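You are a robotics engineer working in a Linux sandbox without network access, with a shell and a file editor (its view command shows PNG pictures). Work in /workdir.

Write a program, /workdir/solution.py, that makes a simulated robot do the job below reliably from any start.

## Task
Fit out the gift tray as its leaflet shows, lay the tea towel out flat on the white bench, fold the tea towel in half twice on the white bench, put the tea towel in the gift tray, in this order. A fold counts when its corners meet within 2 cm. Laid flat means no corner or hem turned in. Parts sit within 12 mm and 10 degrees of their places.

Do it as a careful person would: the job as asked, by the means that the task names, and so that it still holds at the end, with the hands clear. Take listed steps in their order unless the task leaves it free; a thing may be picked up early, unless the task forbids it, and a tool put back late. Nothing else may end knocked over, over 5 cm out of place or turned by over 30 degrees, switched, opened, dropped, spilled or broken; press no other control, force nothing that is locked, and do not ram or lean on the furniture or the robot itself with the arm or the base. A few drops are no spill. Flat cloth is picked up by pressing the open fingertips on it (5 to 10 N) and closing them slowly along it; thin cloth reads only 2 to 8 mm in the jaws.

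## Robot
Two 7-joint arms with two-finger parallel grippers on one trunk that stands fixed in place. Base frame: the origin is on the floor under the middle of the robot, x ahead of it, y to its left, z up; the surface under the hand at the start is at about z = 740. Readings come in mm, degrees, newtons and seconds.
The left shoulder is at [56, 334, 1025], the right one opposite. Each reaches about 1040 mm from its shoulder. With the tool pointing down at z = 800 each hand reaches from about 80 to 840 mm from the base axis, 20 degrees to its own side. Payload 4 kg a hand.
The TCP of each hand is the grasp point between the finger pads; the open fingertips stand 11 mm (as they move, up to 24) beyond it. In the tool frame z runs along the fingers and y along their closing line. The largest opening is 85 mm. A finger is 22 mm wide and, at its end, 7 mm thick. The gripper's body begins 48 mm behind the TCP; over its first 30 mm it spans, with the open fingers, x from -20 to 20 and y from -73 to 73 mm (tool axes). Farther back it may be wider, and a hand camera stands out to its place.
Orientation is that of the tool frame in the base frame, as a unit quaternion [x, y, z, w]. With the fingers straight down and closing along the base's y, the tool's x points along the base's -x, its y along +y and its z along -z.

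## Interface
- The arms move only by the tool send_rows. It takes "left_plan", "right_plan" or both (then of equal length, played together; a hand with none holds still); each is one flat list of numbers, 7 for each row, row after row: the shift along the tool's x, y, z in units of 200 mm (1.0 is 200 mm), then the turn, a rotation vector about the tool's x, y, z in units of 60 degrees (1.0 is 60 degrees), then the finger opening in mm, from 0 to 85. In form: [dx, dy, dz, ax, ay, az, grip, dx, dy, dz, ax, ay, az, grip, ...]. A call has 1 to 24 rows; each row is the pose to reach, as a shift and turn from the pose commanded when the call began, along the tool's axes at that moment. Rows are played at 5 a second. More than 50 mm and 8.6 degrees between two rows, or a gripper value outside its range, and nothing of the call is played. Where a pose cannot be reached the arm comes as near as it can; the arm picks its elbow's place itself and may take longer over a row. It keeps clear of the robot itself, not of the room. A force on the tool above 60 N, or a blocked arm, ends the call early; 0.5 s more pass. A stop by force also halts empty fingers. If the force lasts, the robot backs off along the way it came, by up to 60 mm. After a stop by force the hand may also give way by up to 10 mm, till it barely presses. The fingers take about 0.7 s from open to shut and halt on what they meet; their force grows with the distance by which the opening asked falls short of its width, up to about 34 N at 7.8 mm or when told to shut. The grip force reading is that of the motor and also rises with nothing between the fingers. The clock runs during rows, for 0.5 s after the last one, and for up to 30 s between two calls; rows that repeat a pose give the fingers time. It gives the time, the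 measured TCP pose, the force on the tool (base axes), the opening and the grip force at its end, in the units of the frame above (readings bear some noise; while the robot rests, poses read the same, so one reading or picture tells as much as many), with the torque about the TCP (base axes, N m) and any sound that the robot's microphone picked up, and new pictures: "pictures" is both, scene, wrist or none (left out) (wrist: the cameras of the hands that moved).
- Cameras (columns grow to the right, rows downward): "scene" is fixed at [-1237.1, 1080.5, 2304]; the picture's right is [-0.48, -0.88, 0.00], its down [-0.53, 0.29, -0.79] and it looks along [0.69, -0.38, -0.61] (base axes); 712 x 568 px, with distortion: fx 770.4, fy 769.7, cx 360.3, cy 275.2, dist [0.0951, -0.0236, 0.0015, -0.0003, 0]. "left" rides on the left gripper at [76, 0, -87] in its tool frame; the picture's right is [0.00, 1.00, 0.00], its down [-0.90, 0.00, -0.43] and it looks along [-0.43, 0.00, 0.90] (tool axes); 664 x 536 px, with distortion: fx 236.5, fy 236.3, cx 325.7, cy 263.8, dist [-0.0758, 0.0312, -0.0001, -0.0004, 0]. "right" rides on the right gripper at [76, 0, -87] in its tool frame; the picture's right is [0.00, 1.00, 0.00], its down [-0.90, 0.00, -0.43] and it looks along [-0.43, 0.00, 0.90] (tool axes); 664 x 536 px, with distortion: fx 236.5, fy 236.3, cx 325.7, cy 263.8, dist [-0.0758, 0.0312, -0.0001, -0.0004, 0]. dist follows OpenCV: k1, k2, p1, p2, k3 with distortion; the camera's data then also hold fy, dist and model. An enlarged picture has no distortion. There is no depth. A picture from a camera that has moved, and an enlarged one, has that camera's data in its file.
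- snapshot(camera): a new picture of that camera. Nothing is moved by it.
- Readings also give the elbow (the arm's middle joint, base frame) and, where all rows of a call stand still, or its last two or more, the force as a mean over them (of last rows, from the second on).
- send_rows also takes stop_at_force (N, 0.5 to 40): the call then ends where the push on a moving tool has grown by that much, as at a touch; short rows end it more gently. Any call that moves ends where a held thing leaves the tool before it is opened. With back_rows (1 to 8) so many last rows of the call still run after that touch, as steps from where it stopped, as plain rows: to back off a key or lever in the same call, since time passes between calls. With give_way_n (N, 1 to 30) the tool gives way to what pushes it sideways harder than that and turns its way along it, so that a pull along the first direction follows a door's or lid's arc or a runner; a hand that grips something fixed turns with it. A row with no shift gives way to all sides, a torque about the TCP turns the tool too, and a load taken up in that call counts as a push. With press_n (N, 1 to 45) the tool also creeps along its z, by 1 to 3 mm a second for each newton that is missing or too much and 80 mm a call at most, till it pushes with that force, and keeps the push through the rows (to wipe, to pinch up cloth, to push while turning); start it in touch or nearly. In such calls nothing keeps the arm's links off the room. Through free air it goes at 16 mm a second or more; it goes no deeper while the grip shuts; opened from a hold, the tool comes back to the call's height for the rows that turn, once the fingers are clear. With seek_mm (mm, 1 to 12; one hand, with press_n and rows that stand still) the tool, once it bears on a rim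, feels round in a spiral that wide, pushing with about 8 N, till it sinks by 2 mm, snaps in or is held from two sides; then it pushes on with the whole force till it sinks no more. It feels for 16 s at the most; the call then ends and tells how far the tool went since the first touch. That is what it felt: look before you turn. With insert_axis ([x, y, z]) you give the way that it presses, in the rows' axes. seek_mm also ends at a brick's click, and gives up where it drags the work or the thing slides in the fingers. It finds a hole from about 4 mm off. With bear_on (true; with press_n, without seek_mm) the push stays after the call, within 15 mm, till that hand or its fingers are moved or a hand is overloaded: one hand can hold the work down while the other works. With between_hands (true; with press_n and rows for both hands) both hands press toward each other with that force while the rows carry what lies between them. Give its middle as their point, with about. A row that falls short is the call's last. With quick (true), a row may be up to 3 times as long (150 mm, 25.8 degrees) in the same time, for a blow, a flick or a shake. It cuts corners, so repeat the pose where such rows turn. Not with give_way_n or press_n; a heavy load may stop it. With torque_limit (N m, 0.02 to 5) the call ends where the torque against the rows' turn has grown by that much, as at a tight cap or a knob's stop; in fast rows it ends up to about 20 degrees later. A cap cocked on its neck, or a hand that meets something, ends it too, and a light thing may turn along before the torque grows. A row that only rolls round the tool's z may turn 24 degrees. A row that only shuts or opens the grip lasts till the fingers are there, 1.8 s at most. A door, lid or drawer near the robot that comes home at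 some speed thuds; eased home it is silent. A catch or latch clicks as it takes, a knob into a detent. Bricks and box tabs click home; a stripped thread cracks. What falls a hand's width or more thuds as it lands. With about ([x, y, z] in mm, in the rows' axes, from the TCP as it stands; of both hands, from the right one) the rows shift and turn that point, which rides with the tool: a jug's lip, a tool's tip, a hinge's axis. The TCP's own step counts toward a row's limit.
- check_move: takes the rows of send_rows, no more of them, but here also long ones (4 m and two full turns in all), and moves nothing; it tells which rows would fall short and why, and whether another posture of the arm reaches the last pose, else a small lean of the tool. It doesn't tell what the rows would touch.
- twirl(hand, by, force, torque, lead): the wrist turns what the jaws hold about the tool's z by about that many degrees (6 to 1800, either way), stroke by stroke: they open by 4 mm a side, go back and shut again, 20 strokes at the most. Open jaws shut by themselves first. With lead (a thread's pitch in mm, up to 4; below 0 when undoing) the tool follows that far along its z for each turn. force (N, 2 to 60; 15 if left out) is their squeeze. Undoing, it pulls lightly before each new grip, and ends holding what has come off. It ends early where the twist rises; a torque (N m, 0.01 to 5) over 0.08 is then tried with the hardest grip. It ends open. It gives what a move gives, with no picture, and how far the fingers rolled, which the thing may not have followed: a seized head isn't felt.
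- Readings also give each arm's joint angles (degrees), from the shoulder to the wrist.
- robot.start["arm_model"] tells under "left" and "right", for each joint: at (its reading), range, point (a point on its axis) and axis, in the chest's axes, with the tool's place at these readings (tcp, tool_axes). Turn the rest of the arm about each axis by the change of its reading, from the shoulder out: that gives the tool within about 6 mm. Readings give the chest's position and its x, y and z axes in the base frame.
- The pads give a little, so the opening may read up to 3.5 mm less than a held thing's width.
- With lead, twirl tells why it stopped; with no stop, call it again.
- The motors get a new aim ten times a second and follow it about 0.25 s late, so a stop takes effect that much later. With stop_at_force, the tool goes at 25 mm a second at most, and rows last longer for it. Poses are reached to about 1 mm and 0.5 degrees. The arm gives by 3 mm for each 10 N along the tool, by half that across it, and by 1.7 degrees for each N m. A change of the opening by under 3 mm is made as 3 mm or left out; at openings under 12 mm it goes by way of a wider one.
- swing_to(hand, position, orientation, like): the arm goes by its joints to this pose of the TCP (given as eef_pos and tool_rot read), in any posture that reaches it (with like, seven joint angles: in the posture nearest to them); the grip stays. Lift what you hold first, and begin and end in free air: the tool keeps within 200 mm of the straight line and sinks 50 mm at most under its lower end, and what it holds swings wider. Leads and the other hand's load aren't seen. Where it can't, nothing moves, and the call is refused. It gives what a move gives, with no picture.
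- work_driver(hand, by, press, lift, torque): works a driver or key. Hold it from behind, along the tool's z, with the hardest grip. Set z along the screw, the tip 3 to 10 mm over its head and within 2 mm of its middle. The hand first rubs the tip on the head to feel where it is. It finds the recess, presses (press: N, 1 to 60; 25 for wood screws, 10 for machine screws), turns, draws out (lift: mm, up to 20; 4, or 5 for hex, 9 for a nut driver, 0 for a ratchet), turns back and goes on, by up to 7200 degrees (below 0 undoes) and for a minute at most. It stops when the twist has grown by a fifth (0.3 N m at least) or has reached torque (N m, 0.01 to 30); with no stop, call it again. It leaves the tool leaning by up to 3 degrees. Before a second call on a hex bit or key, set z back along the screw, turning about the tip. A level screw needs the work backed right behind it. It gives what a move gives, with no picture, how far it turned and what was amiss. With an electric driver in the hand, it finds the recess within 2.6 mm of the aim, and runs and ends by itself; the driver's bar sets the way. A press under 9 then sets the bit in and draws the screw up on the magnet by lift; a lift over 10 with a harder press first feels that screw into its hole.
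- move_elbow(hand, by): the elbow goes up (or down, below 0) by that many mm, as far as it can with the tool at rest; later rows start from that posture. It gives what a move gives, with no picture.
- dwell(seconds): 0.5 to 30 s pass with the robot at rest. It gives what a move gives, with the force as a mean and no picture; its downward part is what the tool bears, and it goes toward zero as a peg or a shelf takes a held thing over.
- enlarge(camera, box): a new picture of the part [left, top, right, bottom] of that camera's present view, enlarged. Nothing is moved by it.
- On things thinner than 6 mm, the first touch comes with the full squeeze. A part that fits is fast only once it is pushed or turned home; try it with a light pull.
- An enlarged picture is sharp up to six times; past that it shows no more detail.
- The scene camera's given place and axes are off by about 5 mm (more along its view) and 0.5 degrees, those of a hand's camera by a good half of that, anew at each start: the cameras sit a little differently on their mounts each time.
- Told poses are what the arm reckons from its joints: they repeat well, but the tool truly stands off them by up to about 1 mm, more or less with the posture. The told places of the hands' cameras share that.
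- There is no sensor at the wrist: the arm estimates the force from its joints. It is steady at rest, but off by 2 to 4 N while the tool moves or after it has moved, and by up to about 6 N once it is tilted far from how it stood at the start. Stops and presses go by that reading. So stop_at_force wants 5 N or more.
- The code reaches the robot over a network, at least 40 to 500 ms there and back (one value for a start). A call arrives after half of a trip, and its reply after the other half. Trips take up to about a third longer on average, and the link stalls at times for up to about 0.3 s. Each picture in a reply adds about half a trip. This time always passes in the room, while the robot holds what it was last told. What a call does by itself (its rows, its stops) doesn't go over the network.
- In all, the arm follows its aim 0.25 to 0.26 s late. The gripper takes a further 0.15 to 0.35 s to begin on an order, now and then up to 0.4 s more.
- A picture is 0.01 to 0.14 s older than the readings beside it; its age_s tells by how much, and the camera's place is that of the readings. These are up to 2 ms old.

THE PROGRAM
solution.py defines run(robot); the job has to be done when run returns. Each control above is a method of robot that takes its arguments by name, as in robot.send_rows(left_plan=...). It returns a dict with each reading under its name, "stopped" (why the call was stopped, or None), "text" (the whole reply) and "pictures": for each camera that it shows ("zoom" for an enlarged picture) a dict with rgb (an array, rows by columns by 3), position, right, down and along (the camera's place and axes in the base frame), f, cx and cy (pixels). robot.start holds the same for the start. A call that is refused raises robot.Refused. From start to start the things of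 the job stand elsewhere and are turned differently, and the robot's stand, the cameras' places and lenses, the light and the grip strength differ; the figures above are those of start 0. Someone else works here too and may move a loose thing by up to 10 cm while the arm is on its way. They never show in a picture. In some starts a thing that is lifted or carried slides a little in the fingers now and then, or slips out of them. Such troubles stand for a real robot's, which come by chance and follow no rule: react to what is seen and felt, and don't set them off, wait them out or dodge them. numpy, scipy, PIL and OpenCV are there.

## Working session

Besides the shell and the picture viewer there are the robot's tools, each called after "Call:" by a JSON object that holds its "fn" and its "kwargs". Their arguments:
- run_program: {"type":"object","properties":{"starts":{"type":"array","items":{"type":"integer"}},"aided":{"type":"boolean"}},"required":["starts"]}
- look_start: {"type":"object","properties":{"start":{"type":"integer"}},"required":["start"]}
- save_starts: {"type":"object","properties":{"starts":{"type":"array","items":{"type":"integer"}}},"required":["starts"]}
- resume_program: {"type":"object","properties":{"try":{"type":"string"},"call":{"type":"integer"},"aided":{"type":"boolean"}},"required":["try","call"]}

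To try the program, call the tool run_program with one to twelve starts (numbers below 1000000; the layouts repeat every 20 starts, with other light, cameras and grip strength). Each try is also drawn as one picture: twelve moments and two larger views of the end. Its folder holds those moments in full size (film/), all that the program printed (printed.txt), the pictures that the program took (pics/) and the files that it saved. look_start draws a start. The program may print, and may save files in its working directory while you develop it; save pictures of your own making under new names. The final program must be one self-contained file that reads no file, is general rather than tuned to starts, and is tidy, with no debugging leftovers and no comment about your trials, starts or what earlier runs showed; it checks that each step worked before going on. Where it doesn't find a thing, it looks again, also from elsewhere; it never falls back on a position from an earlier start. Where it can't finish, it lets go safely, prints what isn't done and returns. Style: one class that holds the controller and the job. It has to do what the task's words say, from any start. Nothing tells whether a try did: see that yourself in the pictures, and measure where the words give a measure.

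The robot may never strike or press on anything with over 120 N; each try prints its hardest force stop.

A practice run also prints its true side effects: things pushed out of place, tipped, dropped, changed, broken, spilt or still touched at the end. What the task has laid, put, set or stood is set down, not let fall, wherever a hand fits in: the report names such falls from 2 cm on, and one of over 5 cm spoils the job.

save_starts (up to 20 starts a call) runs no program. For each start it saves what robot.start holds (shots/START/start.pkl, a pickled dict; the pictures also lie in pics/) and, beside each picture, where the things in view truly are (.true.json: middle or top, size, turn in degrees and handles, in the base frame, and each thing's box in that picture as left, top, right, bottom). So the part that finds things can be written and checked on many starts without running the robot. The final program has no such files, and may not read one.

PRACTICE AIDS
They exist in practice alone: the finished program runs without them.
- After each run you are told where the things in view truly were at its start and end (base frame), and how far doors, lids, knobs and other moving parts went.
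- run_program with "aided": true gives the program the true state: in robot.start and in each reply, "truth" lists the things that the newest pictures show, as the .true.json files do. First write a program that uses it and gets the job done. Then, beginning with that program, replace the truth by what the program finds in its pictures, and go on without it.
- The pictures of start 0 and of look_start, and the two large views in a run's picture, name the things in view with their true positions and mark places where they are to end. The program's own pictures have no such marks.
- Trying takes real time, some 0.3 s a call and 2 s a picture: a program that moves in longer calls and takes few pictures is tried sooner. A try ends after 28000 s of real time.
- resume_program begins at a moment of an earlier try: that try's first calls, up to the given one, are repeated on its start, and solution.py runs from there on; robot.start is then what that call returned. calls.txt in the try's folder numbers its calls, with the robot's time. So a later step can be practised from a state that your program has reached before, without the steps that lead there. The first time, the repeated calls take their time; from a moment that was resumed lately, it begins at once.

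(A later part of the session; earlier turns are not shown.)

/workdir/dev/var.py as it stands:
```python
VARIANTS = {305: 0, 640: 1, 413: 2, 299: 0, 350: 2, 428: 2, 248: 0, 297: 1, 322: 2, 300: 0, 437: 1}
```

```bash
cd /workdir/dev; ls; wc -l p/*.py fbase.py var.py g2.py dbg.py; cat mk.sh; cat p/0head.py
```

```text
base.py
cam.py
caps.py
dbg.py
e1.py
e10.py
e11.py
e12.py
e13.py
e14.py
e15.py
e16.py
e17.py
e18.py
e19.py
e2.py
e20.py
e21.py
e3.py
e4.py
e5.py
e6.py
e7.py
e8.py
e9.py
f1.py
f2.py
f3.py
f4.py
f5.py
f6.py
f7.py
fake.py
fbase.py
g1.py
g2.py
job.py
kin.py
last.sh
lk.py
lk0.py
mk.sh
mont.py
orth.py
p
p043
p048
p049
p051
sim.py
sol043.py
st.py
state.py
t1.py
t10.py
t11.py
t12.py
t13.py
t14.py
t15.py
t16.py
t17.py
t18.py
t19.py
t2.py
t20.py
t21.py
t22.py
t23.py
t24.py
t3.py
t30.py
t31.py
t32.py
t33.py
t34.py
t35.py
t36.py
t37.py
t38.py
t39.py
t4.py
t40.py
t41.py
t42.py
t43.py
t44.py
t45.py
t46.py
t47.py
t48.py
t49.py
t5.py
t50.py
t6.py
t7.py
t8.py
t9.py
var.py
vis.py
  490 p/0head.py
  122 p/1move.py
  192 p/2tray.py
  378 p/3towel.py
   41 fbase.py
    1 var.py
   60 g2.py
   78 dbg.py
 1362 total
#!/bin/bash
cd /workdir/dev; cat p/[0-8]*.py dbg.py "$@" > ../solution.py; python3 -c "compile(open('../solution.py').read(),'s','exec')"
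"""Fits out the gift tray, then spreads the tea towel, folds it twice and lays it in the tray.

Lengths are in mm and angles in degrees, in the robot's base frame.
"""
import re

import cv2
import numpy as np
from scipy import ndimage
from scipy.optimize import least_squares
from scipy.spatial import cKDTree
from scipy.spatial.transform import Rotation

UP = np.array([0.0, 0.0, 1.0])
HANDS = ('left', 'right')
SIDE, OTHER = {'left': 1, 'right': -1}, {'left': 'right', 'right': 'left'}
SHOULDER = {'left': np.array([60.0, 330.0, 1025.0]), 'right': np.array([60.0, -330.0, 1025.0])}
UPPER_ARM, FOREARM, HAND = 421.0, 314.0, 310.0
TIP = 23.5
CAMERA = np.array([76.0, 0.0, -87.0])
VIEW, WIDE, CLOSE, BROAD = (160, 0, 500, 290), (180, 0, 664, 290), (190, 20, 470, 290), (120, 0, 532, 290)

BENCH = 740.0
TRAY, TRAY_FLOOR, RIM, SLOT = 264.0, 744.0, 770.0, 70.0
DIVIDER, PART_HEIGHT, BOX_WIDTH, PART_TOP = 263.0, 42.0, 50.0, 787.0
# The leaflet's boxes in its order: length, place along the narrow bay, and where the bay has room to lower it.
BOXES = {'pink': (110.0, 76.0, (55.0, 102.5)), 'blue': (75.0, -17.5, (-40.0, 102.5)), 'yellow': (65.0, -92.0, (-90.0, 104.0))}
BOX_ROW = 104.5
TOWEL, STRIPE = (313.0, 433.0), 18.0
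# For each hand: where the towel hangs from it, the other hand's bearing and joints when it reaches for the towel,
# and how far aside that hand looks from, so as to have the bare wall behind the towel.
HANGING = {'left': ((550, 300), 55, (55, 30, 0, 130, 0, -70, 0), (145, 60)),
           'right': ((520, 200), -65, (-90, 62, -65, 113, -35, 58, 125), (55, -55))}
EYE, HIGHEST = 1005.0, 1525.0
FACING = {'left': 120.0, 'right': 270.0}
# Warmth and greenness against the white bench.
HUE = {'pink': (0.03, -0.11), 'blue': (-0.22, -0.02), 'yellow': (0.24, 0.075)}


class Stuck(Exception):
    """A step can't be finished."""


def vec(*parts):
    return np.hstack(parts).astype(float)


def unit(v):
    return np.asarray(v, float) / max(np.linalg.norm(v), 1e-9)


def heading(degrees):
    return vec(np.cos(np.radians(degrees)), np.sin(np.radians(degrees)))


def bearing(v):
    return np.degrees(np.arctan2(v[1], v[0]))


def wrapped(angle, middle=0.0, period=360.0):
    return middle + (angle - middle + period / 2) % period - period / 2


def turned(vector):
    return Rotation.from_rotvec(vector, degrees=True).as_matrix()


def downward(yaw, lean=0.0, roll=0.0):
    """Tool axes for fingers pointing down; lean tips them about their closing line, roll along it."""
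    return Rotation.from_euler('ZYX', [yaw, 180 - lean, roll], degrees=True).as_matrix()


def pose(tip, yaw, lean=0.0, roll=0.0):
    """Tool pose that puts the shut fingertips at tip."""
    axes = downward(yaw, lean, roll)
    return vec(tip) - TIP * axes[:, 2], axes


def camera_pose(place, z, yaw):
    return vec(place, z) - downward(yaw) @ CAMERA, downward(yaw)


def level(at, way, back=0.0):
    """Pose with the fingers level and the camera above them, that far short of at."""
    return at - back * vec(heading(way), 0), downward(180 + way, -90)


PARKED = {'left': pose((350, 680, 1050), 180), 'right': pose((420, -340, 1000), 180)}


def posture(hand, at, axes):
    """Where wrist and elbow are, from the shoulder, with the elbow as high as it goes."""
    wrist = at - HAND * axes[:, 2] - SHOULDER[hand]
    line, span = unit(wrist), np.clip(np.linalg.norm(wrist), 200, 730)
    foot = (UPPER_ARM ** 2 - FOREARM ** 2 + span ** 2) / (2 * span)
    return wrist, foot * line + np.sqrt(UPPER_ARM ** 2 - foot ** 2) * unit(UP - line[2] * line)


def strain(hand, at, axes, reach=685):
    """How far a pose lies outside of what the arm reaches at ease with its elbow up; 0 inside."""
    wrist, elbow = posture(hand, at, axes)
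    span, bend = np.linalg.norm(wrist), np.degrees(np.arccos(np.clip(unit(wrist - elbow) @ axes[:, 2], -1, 1)))
    cramp = max(0, 70 - elbow[:2] @ unit(wrist[:2])) / 3 + max(0, 160 - np.linalg.norm((wrist + SHOULDER[hand] - SHOULDER[OTHER[hand]])[:2]))
    return abs(span - np.clip(span, 285, reach)) + cramp + 2 * max(0, bend - 104)


def twist(hand, at, axes):
    """How far the wrist is turned from the middle of its range."""
    return wrapped(bearing((axes[0, 0] - axes[1, 1], axes[1, 0] + axes[0, 1])) - bearing(at - SHOULDER[hand]))


def turn_between(hand, start, goal):
    """The turn about the vertical, the way round that the wrist can go, and the tilt left over in the tool's axes."""
    yaw = np.subtract(*[bearing(at - SHOULDER[hand]) + twist(hand, at, axes) for at, axes, _ in (goal, start)])
    yaw = wrapped(yaw) if abs(wrapped(yaw)) < 45 else yaw
    return yaw, Rotation.from_matrix(start[1].T @ turned(-yaw * UP) @ goal[1]).as_rotvec(degrees=True)


def eased(hand, at, axes, pivot=None):
    """The pose tilted about the fingertips or a pivot, to or from the shoulder, by as little as the arm needs."""
    pivot = at + TIP * axes[:, 2] if pivot is None else pivot
    hinge = vec(heading(bearing(at - SHOULDER[hand]) - 90), 0)
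    tried = []
    for tilt in sorted(range(-50, 71), key=abs):
        tilted = pivot + turned(tilt * hinge) @ (at - pivot), turned(tilt * hinge) @ axes
        tried.append((strain(hand, *tilted), tilted))
        if not tried[-1][0]:
            break
    return min(tried, key=lambda entry: entry[0])[1]


def reaching(hand, tip, yaw):
    return eased(hand, *pose(tip, yaw))


def hull(opening):
    """The hand's outermost points in the tool's frame: fingertips, knuckles, body and camera."""
    rings = ((0, 11, opening / 2 + 7, 21), (0, 14, opening / 2 + 24, -22), (0, 20, opening / 2 + 38, -48), (76, 22, 26, -72))
    return np.array([(middle + i * x, j * y, z) for middle, x, y, z in rings for i in (-1, 1) for j in (-1, 1)])


def scooping(edge, opening):
    """Pose, rolled far over, that puts the outer edge of the lower fingertip at edge."""
    axes = downward(180, 0, 50)
    beyond = np.interp(opening, (0, 20, 40, 60), (TIP, 22.8, 21, 17.7))
    return edge - beyond * axes[:, 2] + np.sign(axes[2, 1]) * (opening / 2 + 7) * axes[:, 1], axes, opening


def lift(points, z):
    return np.concatenate([points, np.broadcast_to(z, points.shape[:-1])[..., None]], -1)


def raster(centre, half, step):
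    """Places on a grid round centre, x along the rows and y along the columns."""
    lines = [c + np.arange(-h, h + 1e-6, step) for c, h in zip(centre, np.broadcast_to(half, 2))]
    return np.stack(np.meshgrid(*lines, indexing='ij'), -1)


def project(pic, points):
    rays = points - pic['position']
    depth = np.maximum(rays @ pic['along'], 1e-3)
    x, y = rays @ pic['right'] / depth, rays @ pic['down'] / depth
    if 'dist' in pic:
        k1, k2, p1, p2, k3 = pic['dist']
        r2 = np.minimum(x * x + y * y, 4.0)
        scale = 1 + k1 * r2 + k2 * r2 ** 2 + k3 * r2 ** 3
        x, y = x * scale + 2 * p1 * x * y + p2 * (r2 + 2 * x * x), y * scale + p1 * (r2 + 2 * y * y) + 2 * p2 * x * y
    return np.stack([pic['f'] * x + pic['cx'], pic.get('fy', pic['f']) * y + pic['cy']], -1)


def sample(pic, places, z):
    """The picture's colours at a 2-D array of places; nan where they are out of view or behind the fingers."""
    uv = project(pic, lift(places, z)).astype(np.float32)
    rgb = cv2.remap(pic['rgb'].astype(np.float32), uv[..., 0], uv[..., 1], cv2.INTER_LINEAR)
    rows, columns = pic['rgb'].shape[:2]
    fingers = VIEW[3] if 'dist' in pic else rows - 1
    rgb[(uv < 0).any(-1) | (uv[..., 0] > columns - 1) | (uv[..., 1] > fingers)] = np.nan
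    return rgb


def tints(pic, places, z, blur=0):
    """Warmth, greenness and lightness, as log ratios to the bench."""
    rgb = sample(pic, places, z)
    logs, clipped = np.log(rgb + 4) - pic['white'], rgb > 252
    least = np.where(clipped, logs, -np.inf).max(-1, keepdims=True)
    sound = np.where(clipped, -np.inf, logs).max(-1, keepdims=True)
    logs = np.where(clipped, np.maximum(logs, np.where(np.isfinite(sound), sound, least)), logs)
    tint = np.float32(logs @ np.array([[1, -0.5, 1 / 3], [0, 1, 1 / 3], [-1, -0.5, 1 / 3]]))
    return cv2.GaussianBlur(tint, (0, 0), blur) if blur else tint


def bench_colour(pic):
    """The logarithms of the commonest bright colour in a wide view."""
    rgb = cv2.GaussianBlur(sample(pic, raster(pic['position'][:2], 450, 4), BENCH), (0, 0), 0.8).reshape(-1, 3)
    rgb = rgb[np.isfinite(rgb[:, 0])]
    level = np.percentile(rgb.mean(1), 70)
    logs = np.log(rgb[(rgb.mean(1) > 0.72 * level) & (rgb.max(1) <= max(250, np.percentile(rgb.max(1), 40)))] + 4)
    hues = logs - logs.mean(1, keepdims=True)
    white = np.median(hues, 0)
    for radius in (0.045, 0.03, 0.018, 0.018):
        away = np.linalg.norm(hues - white, axis=1)
        white = np.median(hues[away <= max(radius, away.min())], 0)
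    return white + np.log(level + 4)


def likeness(tint, name, spread):
    hue = vec(HUE[name])
    depth = np.clip(tint[..., :2] @ hue / (hue @ hue), 1, 1.5)
    away = np.linalg.norm(tint[..., :2] - depth[..., None] * hue, axis=-1) / spread
    return np.nan_to_num(np.exp(-away ** 2) * (tint[..., 2] > -0.8))


def beige(tint):
    return np.nan_to_num(np.clip((tint[..., 0] - 0.035) / 0.06, 0, 1) * (tint[..., 1] > -0.03) * (tint[..., 2] > -0.9))


def purple(tint):
    return (tint[..., 1] < -0.16) & (tint[..., 0] < 0.0)


def green(tint):
    return (tint[..., 1] > 0.17) & (tint[..., 0] < 0.25) & (tint[..., 2] > -1.1)


def best_rectangle(score, places, size, angles, rim, gap):
    """The rectangle with the most score just inside its outline and the least outside: contrast, centre, angle."""
    step = places[1, 0, 0] - places[0, 0, 0]
    around = raster((0, 0), step * np.ceil((np.hypot(*size) / 2 + rim + gap) / step), step)
    best = (-1.0, None, None)
    for angle in angles:
        out = np.maximum(np.abs(around @ heading(angle)) - size[0] / 2, np.abs(around @ heading(angle + 90)) - size[1] / 2)
        inner, outer = (out <= 0) & (out > -rim), (out > gap) & (out <= gap + rim)
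        match = cv2.filter2D(np.float32(score), -1, np.float32(inner / inner.sum() - outer / outer.sum()),
                             borderType=cv2.BORDER_CONSTANT)
        index = np.unravel_index(np.argmax(match), match.shape)
        if match[index] > best[0]:
            best = (float(match[index]), places[index], float(angle))
    return best


def outline(pic, centre, angle, size, z, span, pieces, strength):
    """Rows of x, y and side: where the colour's slope is strongest across each piece of a rectangle's sides."""
    found = []
    across = np.arange(-span - 2, span + 2.01, 0.25)
    for side in range(4):
        out, along = heading(angle + 90 * side), heading(angle + 90 * side + 90)
        middle = centre + out * size[side % 2] / 2
        cuts = np.linspace(-1, 1, pieces + 1) * (size[1 - side % 2] / 2 - span - 2)
        for a, b in zip(cuts, cuts[1:]):
            places = middle + np.linspace(a, b, 40)[:, None, None] * along + across[:, None] * out
            slope = ndimage.gaussian_filter1d(np.median(tints(pic, places, z), 0), 3, axis=0, order=1)[8:-8]
            if np.isfinite(slope).all() and strength(slope).max() > 1:
                found.append((*(middle + (a + b) / 2 * along + across[8 + np.argmax(strength(slope))] * out), side))
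    return np.array(found).reshape(-1, 3)


def misfit(points, sides, angle, size):
    """How far points, given from a rectangle's centre, lie outside their sides."""
    sides = sides.astype(int)
    out = np.array([heading(angle + 90 * side) for side in range(4)])[sides]
    return (points * out).sum(1) - np.asarray(size)[sides % 2] / 2


def corrected(pic, fix):
    """The picture with its camera shifted and turned along its own axes."""
    frame = np.column_stack([pic['right'], pic['down'], pic['along']])
    right, down, along = (frame @ turned(fix[3:])).T
    return dict(pic, position=pic['position'] + frame @ fix[:3], right=right, down=down, along=along)


def fit_rim(pic, centre, angle, whole):
    """Fits the inner edge of the tray's rim, all of it or only round the wide bay: centre, angle, edge points."""
    start = vec(centre, angle)
    for span in (16, 7, 3):
        points = outline(pic, centre, angle, (TRAY, TRAY), RIM, span, 6,
                         lambda slope: -slope[:, 0] * slope[:, 2].clip(0) / 4e-5)
        if not whole:
            points = points[(points[:, :2] - centre) @ heading(angle + 90) < SLOT - 15]

        def errors(x):
            return vec(misfit(points[:, :2] - x[:2], points[:, 2], x[2], (x[3], x[3])), (x[:3] - start) / 50,
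                       (x[3] - TRAY) * (0.02 if whole else 2))
        fit = least_squares(errors, vec(centre, angle, TRAY), loss='cauchy')
        centre, angle = fit.x[:2], fit.x[2]
    return centre, angle, points[np.abs(fit.fun[:-4]) < 1.5]


def calibrate(pics, centre, angle):
    """The camera's error on its mount, from views of the tray's rim at several turns of the hand."""
    rays = []
    for pic in pics:
        centre, angle, points = fit_rim(pic, centre, angle, True)
        frame = np.column_stack([pic['right'], pic['down'], pic['along']])
        rays.append(((lift(points[:, :2], RIM) - pic['position']) @ frame, points[:, 2]))

    def errors(x):
        parts = [x[:3] / 6, x[3:6] / 0.6]
        for pic, (local, sides) in zip(pics, rays):
            true = corrected(pic, x[:6])
            ways = local @ np.array([true['right'], true['down'], true['along']])
            hits = true['position'] + ways * (RIM - true['position'][2]) / ways[:, 2:]
            parts.append(misfit(hits[:, :2] - x[6:8], sides, x[8], (TRAY, TRAY)))
        return np.concatenate(parts)
    fit = least_squares(errors, vec(np.zeros(6), centre, angle), loss='soft_l1')
    return fit.x[:6], fit.x[6:8], fit.x[8], np.sum(np.abs(fit.fun[6:]) < 1)


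def spot_box(pic, colour, places, z, allowed=True):
    tint = tints(pic, places, z, 0.6)
    reach = int(8 / (places[1, 0, 0] - places[0, 0, 0])) | 1
    score = ndimage.grey_closing(likeness(tint, colour, 0.085), reach) * allowed
    return best_rectangle(score, places, (BOXES[colour][0], BOX_WIDTH), range(0, 180, 6), 10, 2)


def fit_lid(pic, centre, angle, size, z):
    """Fits a box's top in space: its middle, its axes and the share of its outline that was seen to fit."""
    seen = size
    for span in (7, 3):
        points = outline(pic, centre, angle, seen, z, span, 4, lambda slope: np.linalg.norm(slope * (4, 6, 1), axis=1) / 0.012)
        fit = least_squares(lambda x: vec(misfit(points[:, :2] - x[:2], points[:, 2], x[2], x[3:]),
                                          (x - vec(centre, angle, seen)) / 30),
                            vec(centre, angle, seen), loss='cauchy')
        centre, angle, seen = fit.x[:2], fit.x[2], fit.x[3:]
    rays = lift(points[:, :2], z) - pic['position']

    def errors(x):
        axes = Rotation.from_euler('ZYX', x[3:], degrees=True).as_matrix()
        hits = pic['position'] + rays * ((x[:3] - pic['position']) @ axes[:, 2] / (rays @ axes[:, 2]))[:, None]
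        return vec(misfit(((hits - x[:3]) @ axes)[:, :2], points[:, 2], 0, size), (x[:3] - vec(centre, z)) / 150, x[4:] / 40)
    fit = least_squares(errors, vec(centre, z, angle, 0, 0), loss='cauchy', f_scale=0.4)
    sides = np.bincount(points[np.abs(fit.fun[:-5]) < 0.8, 2].astype(int), minlength=4)
    return fit.x[:3], Rotation.from_euler('ZYX', fit.x[3:], degrees=True).as_matrix(), sides.sum() / 16 * (sides.min() > 1)


def fit_divider(pic, centre, angle):
    """Fits the top edge of the standing divider, seen from above: centre, angle and length."""
    along, across = heading(angle), heading(angle + 90)
    s, t = np.arange(-175, 175, 0.5), np.arange(-25, 25.1, 0.25)
    card = purple(tints(pic, centre + s[:, None, None] * along + t[:, None] * across, PART_TOP))
    labels, count = ndimage.label(ndimage.binary_closing(card, np.ones((9, 1))))
    if not count:
        return centre, angle, 0.0
    blob = labels == 1 + np.argmax([rows.stop - rows.start for rows, _ in ndimage.find_objects(labels)])
    rows = np.flatnonzero(blob.any(1))
    middles = blob[rows] @ t / blob[rows].sum(1)
    offset, slope = least_squares(lambda x: x[0] + x[1] * s[rows] - middles, (0, 0), loss='cauchy', f_scale=0.5).x
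    middle = (s[rows[0]] + s[rows[-1]]) / 2
    return centre + middle * along + (offset + slope * middle) * across, angle + np.degrees(slope), s[rows[-1]] - s[rows[0]]


def straight_edge(slope):
    """Strength of every straight line across the columns, by its slant and its row in the middle column."""
    slants = np.arange(-0.4, 0.401, 0.01)
    rows, columns = np.indices(slope.shape)
    return slants, np.array([ndimage.map_coordinates(slope, (rows + slant * (columns - columns.mean()), columns), order=1).mean(1)
                             for slant in slants])


def towel_in(pic, places, allowed, z=BENCH + 3):
    """The places that the towel covers, the pieces of its stripes, longest first, and the middles of its butterflies."""
    tint = tints(pic, places, z, 0.8)
    cream, dyed = tint[..., 0] + 0.7 * tint[..., 1], purple(tint) | green(tint)
    # Highlights lose their colour, the bench's cast included.
    peak = np.nan_to_num(np.exp(pic['white'].max() + tint[..., 2] + tint[..., 0] / 2))
    least = 0.04 + np.clip((peak - 215) / 35, 0, 1) * (min(0, np.percentile(cream[peak > np.percentile(peak, 94)], 25)) - 0.012)
    cloth = ((cream > least) & (cream < 0.25) & (tint[..., 2] > -0.8) | dyed) & allowed
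    cloth = ndimage.binary_opening(ndimage.binary_fill_holes(ndimage.binary_closing(cloth, iterations=3)), np.ones((4, 4)))
    labels, count = ndimage.label(cloth)
    printed = np.bincount(labels[dyed], minlength=count + 1)[1:]
    if printed.max(initial=0) < 100:
        return np.empty((0, 2)), [], []
    cloth = labels == 1 + np.argmax(np.bincount(labels.ravel())[1:] * (printed >= 100))
    stripes = purple(tint) & cloth
    leaves = ndimage.distance_transform_edt(stripes) > 5
    labels, count = ndimage.label(ndimage.binary_dilation(stripes & ~ndimage.binary_dilation(leaves, iterations=6), iterations=3))
    pieces = [places[(labels == k + 1) & stripes] for k in range(count)]
    labels, _ = ndimage.label(dyed & cloth)
    marks = [places[labels == k].mean(0) for k in np.unique(labels[ndimage.distance_transform_edt(labels) > 5])]
    return places[cloth], sorted(pieces, key=extent, reverse=True), marks


def hanging_tip(pic, place, way, leftmost):
    """Where the hanging towel's lowest point shows on the upright plane through place; None if it hangs too high."""
    aside, z = np.moveaxis(raster((leftmost / 2 - 70, EYE + 38), (leftmost / 2 + 70, 34), 1), -1, 0)
    places = place + aside[..., None] * heading(way + 90)
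    tint = tints(pic, places, z, 1.2)
    cream = tint[..., 0] + 0.7 * tint[..., 1]
    labels, _ = ndimage.label(ndimage.binary_opening((cream > np.nanpercentile(cream, 30) + 0.07) | purple(tint) | green(tint), np.ones((2, 2))))
    cloth = np.isin(labels, labels[labels[:, -1] > 0, -1])
    if cloth.sum() < 60:
        return None
    lowest = z[cloth].min()
    lobes, _ = ndimage.label(cloth & (z < lowest + 10))
    return vec(places[lobes == lobes[cloth & (z == lowest)][0]].mean(0), lowest)


def crossing(eyes, points):
    """Where the lines of sight from the eyes through the points meet."""
    across = [np.eye(3) - np.outer(*[unit(point - eye)] * 2) for eye, point in zip(eyes, points)]
    return np.linalg.solve(sum(across), sum(matrix @ eye for matrix, eye in zip(across, eyes)))


def ends(points):
    """The two points that lie farthest apart, the one with the greater y first."""
    hull = cv2.convexHull(np.float32(points))[:, 0]
    pair = np.unravel_index(np.argmax(np.linalg.norm(hull[:, None] - hull, axis=-1)), (len(hull), len(hull)))
    return sorted(hull[list(pair)].astype(float), key=lambda point: -point[1])


def extent(points):
    return np.linalg.norm(np.subtract(*ends(points)))


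def near(points, place, radius):
    return points[np.linalg.norm(points - place, axis=1) < radius]


def stripe_corner(cloth, stripe, end, body=None):
    """The corner at a stripe's end, with the bearings from it along the stripe and across the towel."""
    centre = near(stripe, end, 45).mean(0)
    along = bearing(centre - near(stripe, end, 14).mean(0))
    body = near(cloth, centre, 70).mean(0) - centre if body is None else body
    across = along + 90 * np.sign(heading(along + 90) @ body + 1e-6)
    return centre + (end - centre) @ heading(along) * heading(along) - STRIPE * heading(across), along, across


def hem_corners(cloth, stripe):
    """The corners at both ends of a stripe that runs from left to right, and whether the towel lies beyond it."""
    left, right = ends(stripe)
    out = heading(bearing(left - right) - 90)
    aside = (near(cloth, (left + right) / 2, 150) - left) @ out
    beyond = np.sum(aside > 30) > np.sum(aside < -30)
    return {hand: stripe_corner(cloth, stripe, end, out if beyond else -out) for hand, end in zip(HANDS, (left, right))}, beyond


def outermost(cloth, stripes, way):
    """The corner that sticks out farthest at that bearing, with the bearings of its hems."""
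    point = cloth[np.argmax(cloth @ heading(way))]
    for stripe in stripes:
        for end in ends(stripe):
            if extent(stripe) > 30 and np.linalg.norm(end - point) < 32:
                corner = stripe_corner(cloth, stripe, end)
                if np.linalg.norm(corner[0] - point) < 16:
                    return corner
    inward = bearing(near(cloth, point, 55).mean(0) - point)
    return point, inward - 45, inward + 45


def tips(cloth, stripes):
    """The corners of the towel's outline, the sharpest first."""
    return sorted((outermost(cloth, stripes, way) for way in range(0, 360, 20)), key=lambda corner: len(near(cloth, corner[0], 60)))


def flaw(cloth, stripe):
    """By how much a long hem falls short, in its length or at a corner, of lying out straight."""
    gaps = [np.linalg.norm(cloth - point, axis=1).min() for point, _, _ in hem_corners(cloth, stripe)[0].values()]
    return max(TOWEL[1] - extent(stripe) - 4, *gaps)


def narrowing(hems):
    """By how much the stripes' left and right ends lie closer together than on a flat towel."""
    return TOWEL[0] - 2 * STRIPE - np.linalg.norm(np.subtract(*map(ends, hems)), axis=1)


def lies_square(hems):
    """Whether the two stripes lie along the bench, the one squarely behind the other."""
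    (a, b), (c, d) = map(ends, hems)
    return narrowing(hems).max() < 35 and abs(np.linalg.norm(a - d) - np.linalg.norm(b - c)) < 30 and abs(bearing(a - b) - 90) < 10


def followed(points, marks, moved):
    """Where points of the towel's left half are now, going by the six butterflies nearest to its left hem."""
    if min(len(marks), len(moved)) >= 6:
        old, new = (np.array(sorted(group, key=lambda mark: -mark[1])[:6]) @ (1, 1j) for group in (marks, moved))
        new = new[np.abs((old - old.mean())[:, None] - (new - new.mean())).argmin(1)]
        turn = np.exp(1j * np.angle(np.vdot(old - old.mean(), new - new.mean())))
        if np.abs(turn * (old - old.mean()) - new + new.mean()).max() < 12:
            now = turn * (points @ (1, 1j) - old.mean()) + new.mean()
            return np.stack([now.real, now.imag], -1)
    raise Stuck("the tea towel's upper half doesn't lie flat")


def oblong(cloth):
    """The least rectangle round the cloth: middle, size along x and y, turn, and the widest gap at its corners."""
    turn = wrapped(cv2.minAreaRect(np.float32(cloth))[2], 0, 90)
    axes = np.array([heading(turn), heading(turn + 90)])
    local = cloth @ axes.T
    low, high = np.percentile(local, (0.3, 99.7), axis=0)
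    gap = max(np.linalg.norm(local - (x, y), axis=1).min() for x in (low[0], high[0]) for y in (low[1], high[1]))
    return (low + high) / 2 @ axes, high - low, turn, gap
```

```bash
cd /workdir/dev; cat p/1move.py p/2tray.py
```

```text
class GiftJob:
    """Controls the two arms and does the job."""

    def __init__(self, robot):
        self.robot = robot
        self.at, self.axes, self.white, self.yaw = {}, {}, {}, {}
        self.read(robot.start)
        self.grip = {hand: min(85.0, self.width(hand)) for hand in HANDS}
        self.fix = {hand: np.zeros(6) for hand in HANDS}
        self.tray, self.skew = None, 0.0
        self.edge = self.side = self.board = self.foot = None

    # Moving

    def read(self, reply):
        self.reply = reply
        for hand in HANDS:
            self.at[hand] = vec(reply[hand + '_eef_pos'])
            self.axes[hand] = Rotation.from_quat(reply[hand + '_tool_rot']).as_matrix()
        return reply

    def tip(self, hand):
        return self.at[hand] + TIP * self.axes[hand][:, 2]

    def width(self, hand):
        return self.reply[hand + '_grip_width']

    def shifted(self, hand, shift, grip=None):
        return self.at[hand] + shift, self.axes[hand], self.grip[hand] if grip is None else grip

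    def play(self, paths, **options):
        """Sends rows of (position, axes, opening) for each hand; tells whether all of them were played."""
        count = max(len(path) for path in paths.values())
        paths = {hand: list(path) + [path[-1]] * (count - len(path)) for hand, path in paths.items()}
        first = 0
        while first < count:
            plans, last = {}, min(first + 24, count)
            for hand, path in paths.items():
                rows, back = [], self.axes[hand].T
                for at, axes, grip in path[first:last]:
                    turn = Rotation.from_matrix(back @ axes).as_rotvec(degrees=True)
                    rows += [*(back @ (at - self.at[hand]) / 200), *(turn / 60), grip]
                    self.grip[hand] = grip
                plans[hand + '_plan'] = [float(value) for value in rows]
            stopped = self.read(self.robot.send_rows(pictures='none', **plans, **options))['stopped']
            if stopped:
                # Cloth that settles between the fingers ends a call too, though it is still held.
                row = re.search(r'row (\d+)', stopped)
                if 'left the tool' not in stopped or any(self.width(hand) < max(0.8, self.grip[hand] + 3) and self.grip[hand] < 42 for hand in paths):
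                    return False
                first = first + int(row[1]) if row else last
                paths = {hand: path for hand, path in paths.items()}
                continue
            if 'press_n' not in options and any(np.linalg.norm(self.at[hand] - path[last - 1][0]) > 12 for hand, path in paths.items()):
                return False
            first = last
        return True

    def move(self, ways, step=42.0, rest=0, **options):
        """Moves the hands together along straight lines through their (position, axes[, opening]) waypoints."""
        highest = SHOULDER['right'][2] + posture('right', self.at['right'], self.axes['right'])[1][2]
        if 'right' in ways and self.axes['right'][2, 2] < -0.7 and self.reply['right_elbow'][2] < highest - 45:
            self.read(self.robot.move_elbow(hand='right', by=float(highest - self.reply['right_elbow'][2])))
        paths = {hand: [] for hand in ways}
        now = {hand: self.shifted(hand, 0) for hand in ways}
        for k in range(max(len(way) for way in ways.values())):
            goal = {hand: (*way[min(k, len(way) - 1)], now[hand][2])[:3] for hand, way in ways.items()}
            turns = {hand: turn_between(hand, now[hand], goal[hand]) for hand in ways}
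            count = 1 + int(max(max(np.linalg.norm(goal[hand][0] - now[hand][0]) / step,
                                    (abs(yaw) + np.linalg.norm(tilt)) / 7.5) for hand, (yaw, tilt) in turns.items()))
            for hand, (yaw, tilt) in turns.items():
                at, axes, _ = now[hand]
                paths[hand] += [(at + s * (goal[hand][0] - at), turned(s * yaw * UP) @ axes @ turned(s * tilt), goal[hand][2])
                                for s in np.linspace(0, 1, count + 1)[1:]]
            now = goal
        return self.play({hand: path + path[-1:] * rest for hand, path in paths.items()}, **options)

    def go(self, hand, *waypoints, **options):
        return self.move({hand: waypoints}, **options)

    def swing(self, hand, at, axes, like=None):
        """Goes to a pose by the joints, into the posture like that or else the one with the elbow up."""
        if like is None:
            like = vec(SIDE[hand] * -bearing(at - SHOULDER[hand]), 20, 0, 90, 0, 70, SIDE[hand] * -twist(hand, at, axes))
            like += vec(-25, 5, -40, 10, 15, 0, -15) * (hand == 'left')
        try:
            self.read(self.robot.swing_to(hand=hand, position=at.tolist(), like=vec(like).tolist(),
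                                          orientation=Rotation.from_matrix(axes).as_quat().tolist()))
        except self.robot.Refused:
            return self.go(hand, (at, axes))
        return np.linalg.norm(self.at[hand] - at) < 8

    def travel(self, hand, at, axes, rise):
        """Rises and goes with open fingers to a pose in free air; puts right an arm that has got into a twist."""
        arrived = self.go(hand, self.shifted(hand, UP * max(0, rise - self.tip(hand)[2])), (at, axes, 85), rest=1)
        joints = self.reply[hand + '_joint angles']
        if at[2] > 900 and not (arrived and abs(joints[0]) < 110 and joints[1] > 5 and -100 < joints[2] < 25 + 45 * (hand == 'right')):
            self.swing(hand, at, axes)

    def park(self, hand):
        if np.linalg.norm(self.at[hand] - PARKED[hand][0]) > 10:
            self.travel(hand, *PARKED[hand], 900)

    def let_go(self, hand, opening):
        self.go(hand, *[self.shifted(hand, 0, opening)] * 2, self.shifted(hand, 80 * UP))

    # Looking

    def picture(self, hand, box=None):
        reply = self.robot.enlarge(camera=hand, box=list(box)) if box else self.robot.snapshot(camera=hand)
        pic = corrected(reply['pictures']['zoom' if box else hand], self.fix[hand])
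        if hand not in self.white:
            self.white[hand] = bench_colour(pic)
        return dict(pic, white=self.white[hand])

    def view(self, place, z, yaw=180, box=None, hand='left'):
        """Takes a picture with that hand's camera above place."""
        at, axes = camera_pose(place, z, yaw)
        self.travel(hand, *reaching(hand, at + TIP * axes[:, 2], yaw, pivot=vec(place, BENCH)), min(z - 110, 890))
        return self.picture(hand, box)

    # The tray and its parts

    def in_tray(self, x, y, z):
        return vec(self.tray + x * heading(self.skew) + y * heading(self.skew + 90), z)

    def survey(self):
        """Finds the tray, and with it the errors of the hands' cameras."""
        self.move({hand: [self.shifted(hand, vec(min(0, 430 - self.at[hand][0]), 0, max(0, 1080 - self.at[hand][2])))]
                   for hand in HANDS})
        self.swing('right', *PARKED['right'])
        self.swing('left', *camera_pose((480, 150), 1200, 180))
        self.search_tray()
        self.park('left')
        self.view(self.tray + (60, 0), 1130, hand='right')
        for hand in ('right', 'left'):
            views = [self.view(self.tray - 35 * heading(yaw), 1075, yaw, VIEW, hand) for yaw in (270, 180, 90)]
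            fix, centre, angle, count = calibrate(views, self.tray, self.skew)
            if count > 45:
                self.fix[hand], self.tray, self.skew = fix, centre, angle
            if hand == 'right':
                self.park(hand)

    def search_tray(self):
        for place in ((480, 60), (520, -120), (450, 300)):
            pic, places = self.view(place, 1200), raster((450, place[1] - 50), (300, 450), 4)
            contrast, centre, angle = best_rectangle(beige(tints(pic, places, RIM - 4, 0.6)), places,
                                                     (TRAY + 6, TRAY + 6), range(-40, 45, 5), 24, 2)
            if contrast > 0.5:
                self.tray, self.skew = centre, angle
                return
        raise Stuck("the gift tray wasn't found")

    def rim_seen(self, pic):
        """Measures the tray anew; tells whether it is in the picture."""
        centre, angle, points = fit_rim(pic, self.tray, self.skew, False)
        seen = np.bincount(points[:, 2].astype(int) % 2, minlength=2).min() > 2
        if seen:
            self.tray, self.skew = centre, angle
        return seen

    def view_tray(self):
        for yaw in (180, 150, 210):
            pic = self.view(self.in_tray(30, 40, 0)[:2], 1075, yaw + self.skew, VIEW)
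            if self.rim_seen(pic):
                return pic
            self.search_tray()
        raise Stuck("the gift tray's rim can't be measured")

    def overviews(self):
        """Wide pictures of the bench, the parts' side first, each with the places in it that a hand can get at."""
        for dx, dy in ((90, 680), (40, 250), (10, 560), (40, 800), (60, 0)):
            place = self.tray + (dx, dy)
            places = raster((self.tray[0] + 50, place[1]), (270, 390), 3)
            yield self.view(place, 1200), places, self.clear_of_leaflet(places)

    def clear_of_leaflet(self, places):
        x, y = np.moveaxis(places - self.tray, -1, 0)
        return (x < 90) | (y > 640) | (np.maximum(np.abs(x), np.abs(y)) < TRAY / 2 + 10)

    def carry(self, z, x, y):
        """Lifts the left hand's load to z and takes it over that place of the tray; tells whether it is still held."""
        here, goal = self.tip('left'), self.in_tray(x, y, z)
        way = [self.shifted('left', UP * 25), self.shifted('left', UP * (z - here[2]))]
        if here[1] > goal[1] + 300:
            way.append(pose((max(goal[0], 420), here[1] - 100, z), 180 + self.skew))
            way.append(pose((max(goal[0], 420), goal[1] + 200, z), 180 + self.skew))
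        return self.go('left', *way, pose(goal, 180 + self.skew), rest=1) and self.width('left') > 1

    def find_divider(self):
        for pic, places, allowed in self.overviews():
            contrast, centre, angle = best_rectangle(purple(tints(pic, places, PART_TOP - 7, 0.6)) & allowed, places, (255, 8),
                                                     range(-90, 90, 3), 10, 10)
            for _ in range(2 * (contrast > 0.45)):
                pic = self.view(centre - 35 * heading(180 + angle), 1075, 180 + angle, VIEW)
                guess, (centre, angle, length) = centre, fit_divider(pic, centre, angle)
                if abs(length - DIVIDER) < 10 and np.linalg.norm(centre - guess) < 15:
                    return centre, wrapped(angle, 0, 180)
        raise Stuck("the divider wasn't found standing")

    def take(self, top, axes, depth, opening, thickness):
        """Grips the thing whose top has that middle; tells whether it is in the fingers."""
        grasp = top + (depth - TIP) * axes[:, 2]
        self.go('left', (grasp - 45 * axes[:, 2], axes, opening), rest=2)
        if self.go('left', (grasp, axes), step=15, rest=1, stop_at_force=12):
            self.play({'left': [self.shifted('left', 0, max(0, thickness - 10))] * 3})
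            if abs(self.width('left') - thickness) < 2.5:
                return True
        self.let_go('left', opening)
        return False

    def divider_seated(self):
        slot = self.in_tray(0, SLOT, 0)[:2]
        centre, angle, length = fit_divider(self.view_tray(), slot, self.skew)
        return length > 230 and abs((centre - slot) @ heading(self.skew + 90)) < 6 and abs(angle - self.skew) < 3

    def seat_divider(self, offset):
        """Presses the divider, held that far from its middle, down lightly and jiggles it into its slots."""
        yaw = 180 + self.skew
        middle, k = self.in_tray(offset, SLOT, 800), np.arange(10)
        self.go('left', pose(middle, yaw), rest=2)
        self.play({'left': [self.shifted('left', 0)] * 6}, press_n=6)
        for size in (1, 1.7, 2.4, 3, 3, 4, 5, 6):
            if self.tip('left')[2] < 775 or self.width('left') < 1:
                break
            k += 10
            waves = size * np.sin(2 * np.pi * k[:, None] / (10, 6, 14))
            self.play({'left': [(vec(middle[:2] + wave[:2], self.at['left'][2]), downward(yaw + 0.3 * wave[2]), 0)
                                for wave in waves]}, press_n=6)
        self.play({'left': [self.shifted('left', 0)] * 4}, press_n=10)

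    def fit_in_divider(self):
        for offset in (0, 45, -45, 20, 75, -75):
            centre, angle = self.find_divider()
            if not self.take(vec(centre + offset * heading(angle), PART_TOP), downward(180 + angle), 17, 13, 3):
                continue
            if self.carry(850, offset, SLOT):
                self.rim_seen(self.picture('left', WIDE))
                self.seat_divider(offset)
            self.let_go('left', 16)
            if self.divider_seated():
                return
        raise Stuck("the divider isn't in its slots")

    def measure_box(self, colour, centre, angle):
        """Looks closely at a box: the middle and the axes of its lid, or None."""
        best = (0.0, None)
        for turn in (0, 25, -25):
            yaw = wrapped(angle + turn, 180, 180)
            pic = self.view(centre + turn * heading(yaw + 90), 960, yaw, CLOSE)
            places = raster(centre, 130, 2)
            contrast, centre, angle = spot_box(pic, colour, places, PART_TOP, self.clear_of_leaflet(places))
            if contrast < 0.3 and turn:
                break
            middle, axes, share = fit_lid(pic, centre, angle, (BOXES[colour][0], BOX_WIDTH), PART_TOP)
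            if contrast > 0.3 and share > best[0] and axes[2, 2] > 0.75:
                best = (share, (middle, axes))
            if best[0] > 0.75:
                break
        return best[1]

    def find_box(self, colour):
        for pic, places, allowed in self.overviews():
            contrast, centre, angle = spot_box(pic, colour, places, PART_TOP, allowed)
            lid = contrast > 0.22 and self.measure_box(colour, centre, angle)
            if lid:
                return lid
        raise Stuck(f"the {colour} box wasn't found")

    def box_seated(self, colour):
        """Looks whether the box is at its place, and feels with a light press whether it is all the way down."""
        pic = self.view_tray()
        goal = self.in_tray(BOXES[colour][1], BOX_ROW, PART_TOP)
        contrast, centre, angle = spot_box(pic, colour, raster(goal[:2], 90, 2), PART_TOP)
        if contrast < 0.2 or np.linalg.norm(centre - goal[:2]) > 11:
            return False
        self.go('left', (*pose(goal + 40 * UP, 180 + self.skew), 0), rest=2)
        self.go('left', pose(goal + UP, 180 + self.skew), step=12, stop_at_force=12)
        return self.tip('left')[2] < PART_TOP + 4

    def lower_box(self, colour):
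        """Lowers the held box where the bay has most room for it and slides it to its place."""
        _, place, entry = BOXES[colour]
        yaw = 180 + self.skew
        for dx, dy in ((0, 0), (-4, -1), (4, -1), (0, -3), (-8, 0), (8, 0)):
            self.go('left', pose(self.in_tray(entry[0] + dx, entry[1] + dy, 828), yaw), rest=1)
            if self.go('left', pose(self.in_tray(entry[0] + dx, entry[1] + dy, 788), yaw), step=12, stop_at_force=12):
                return self.go('left', pose(self.in_tray(entry[0] + dx, BOX_ROW, 788), yaw),
                               pose(self.in_tray(place, BOX_ROW, 788), yaw), step=10)
            self.go('left', self.shifted('left', UP * (830 - self.tip('left')[2])))
        self.go('left', pose(self.in_tray(0, -40, 830), yaw))
        self.go('left', pose(self.in_tray(0, -40, 774), yaw), step=12, stop_at_force=12)

    def fit_in_box(self, colour):
        for _ in range(6):
            middle, lid = self.find_box(colour)
            yaw = wrapped(bearing(lid[:, 0]), 180, 180)
            lean = np.degrees(np.arcsin(-lid[:2, 2] @ heading(yaw)))
            beside_divider = np.linalg.norm((middle - self.in_tray(0, BOX_ROW, 0))[:2] / (150, 30)) < 1
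            if beside_divider and middle[2] < PART_TOP + 5:
                return self.box_seated(colour)
            depth = min(13, middle[2] - PART_TOP) if beside_divider else 13
            roll = np.degrees(np.arcsin(lid[:2, 2] @ heading(yaw + 90)))
            if not self.take(middle, downward(yaw, lean * (abs(lean) > 3.5), roll * (abs(roll) > 10)), depth, 62, BOX_WIDTH):
                continue
            if self.carry(855, *BOXES[colour][2]):
                self.rim_seen(self.picture('left', WIDE))
                self.lower_box(colour)
            self.let_go('left', 56)
            if self.box_seated(colour):
                return True
        return False
```

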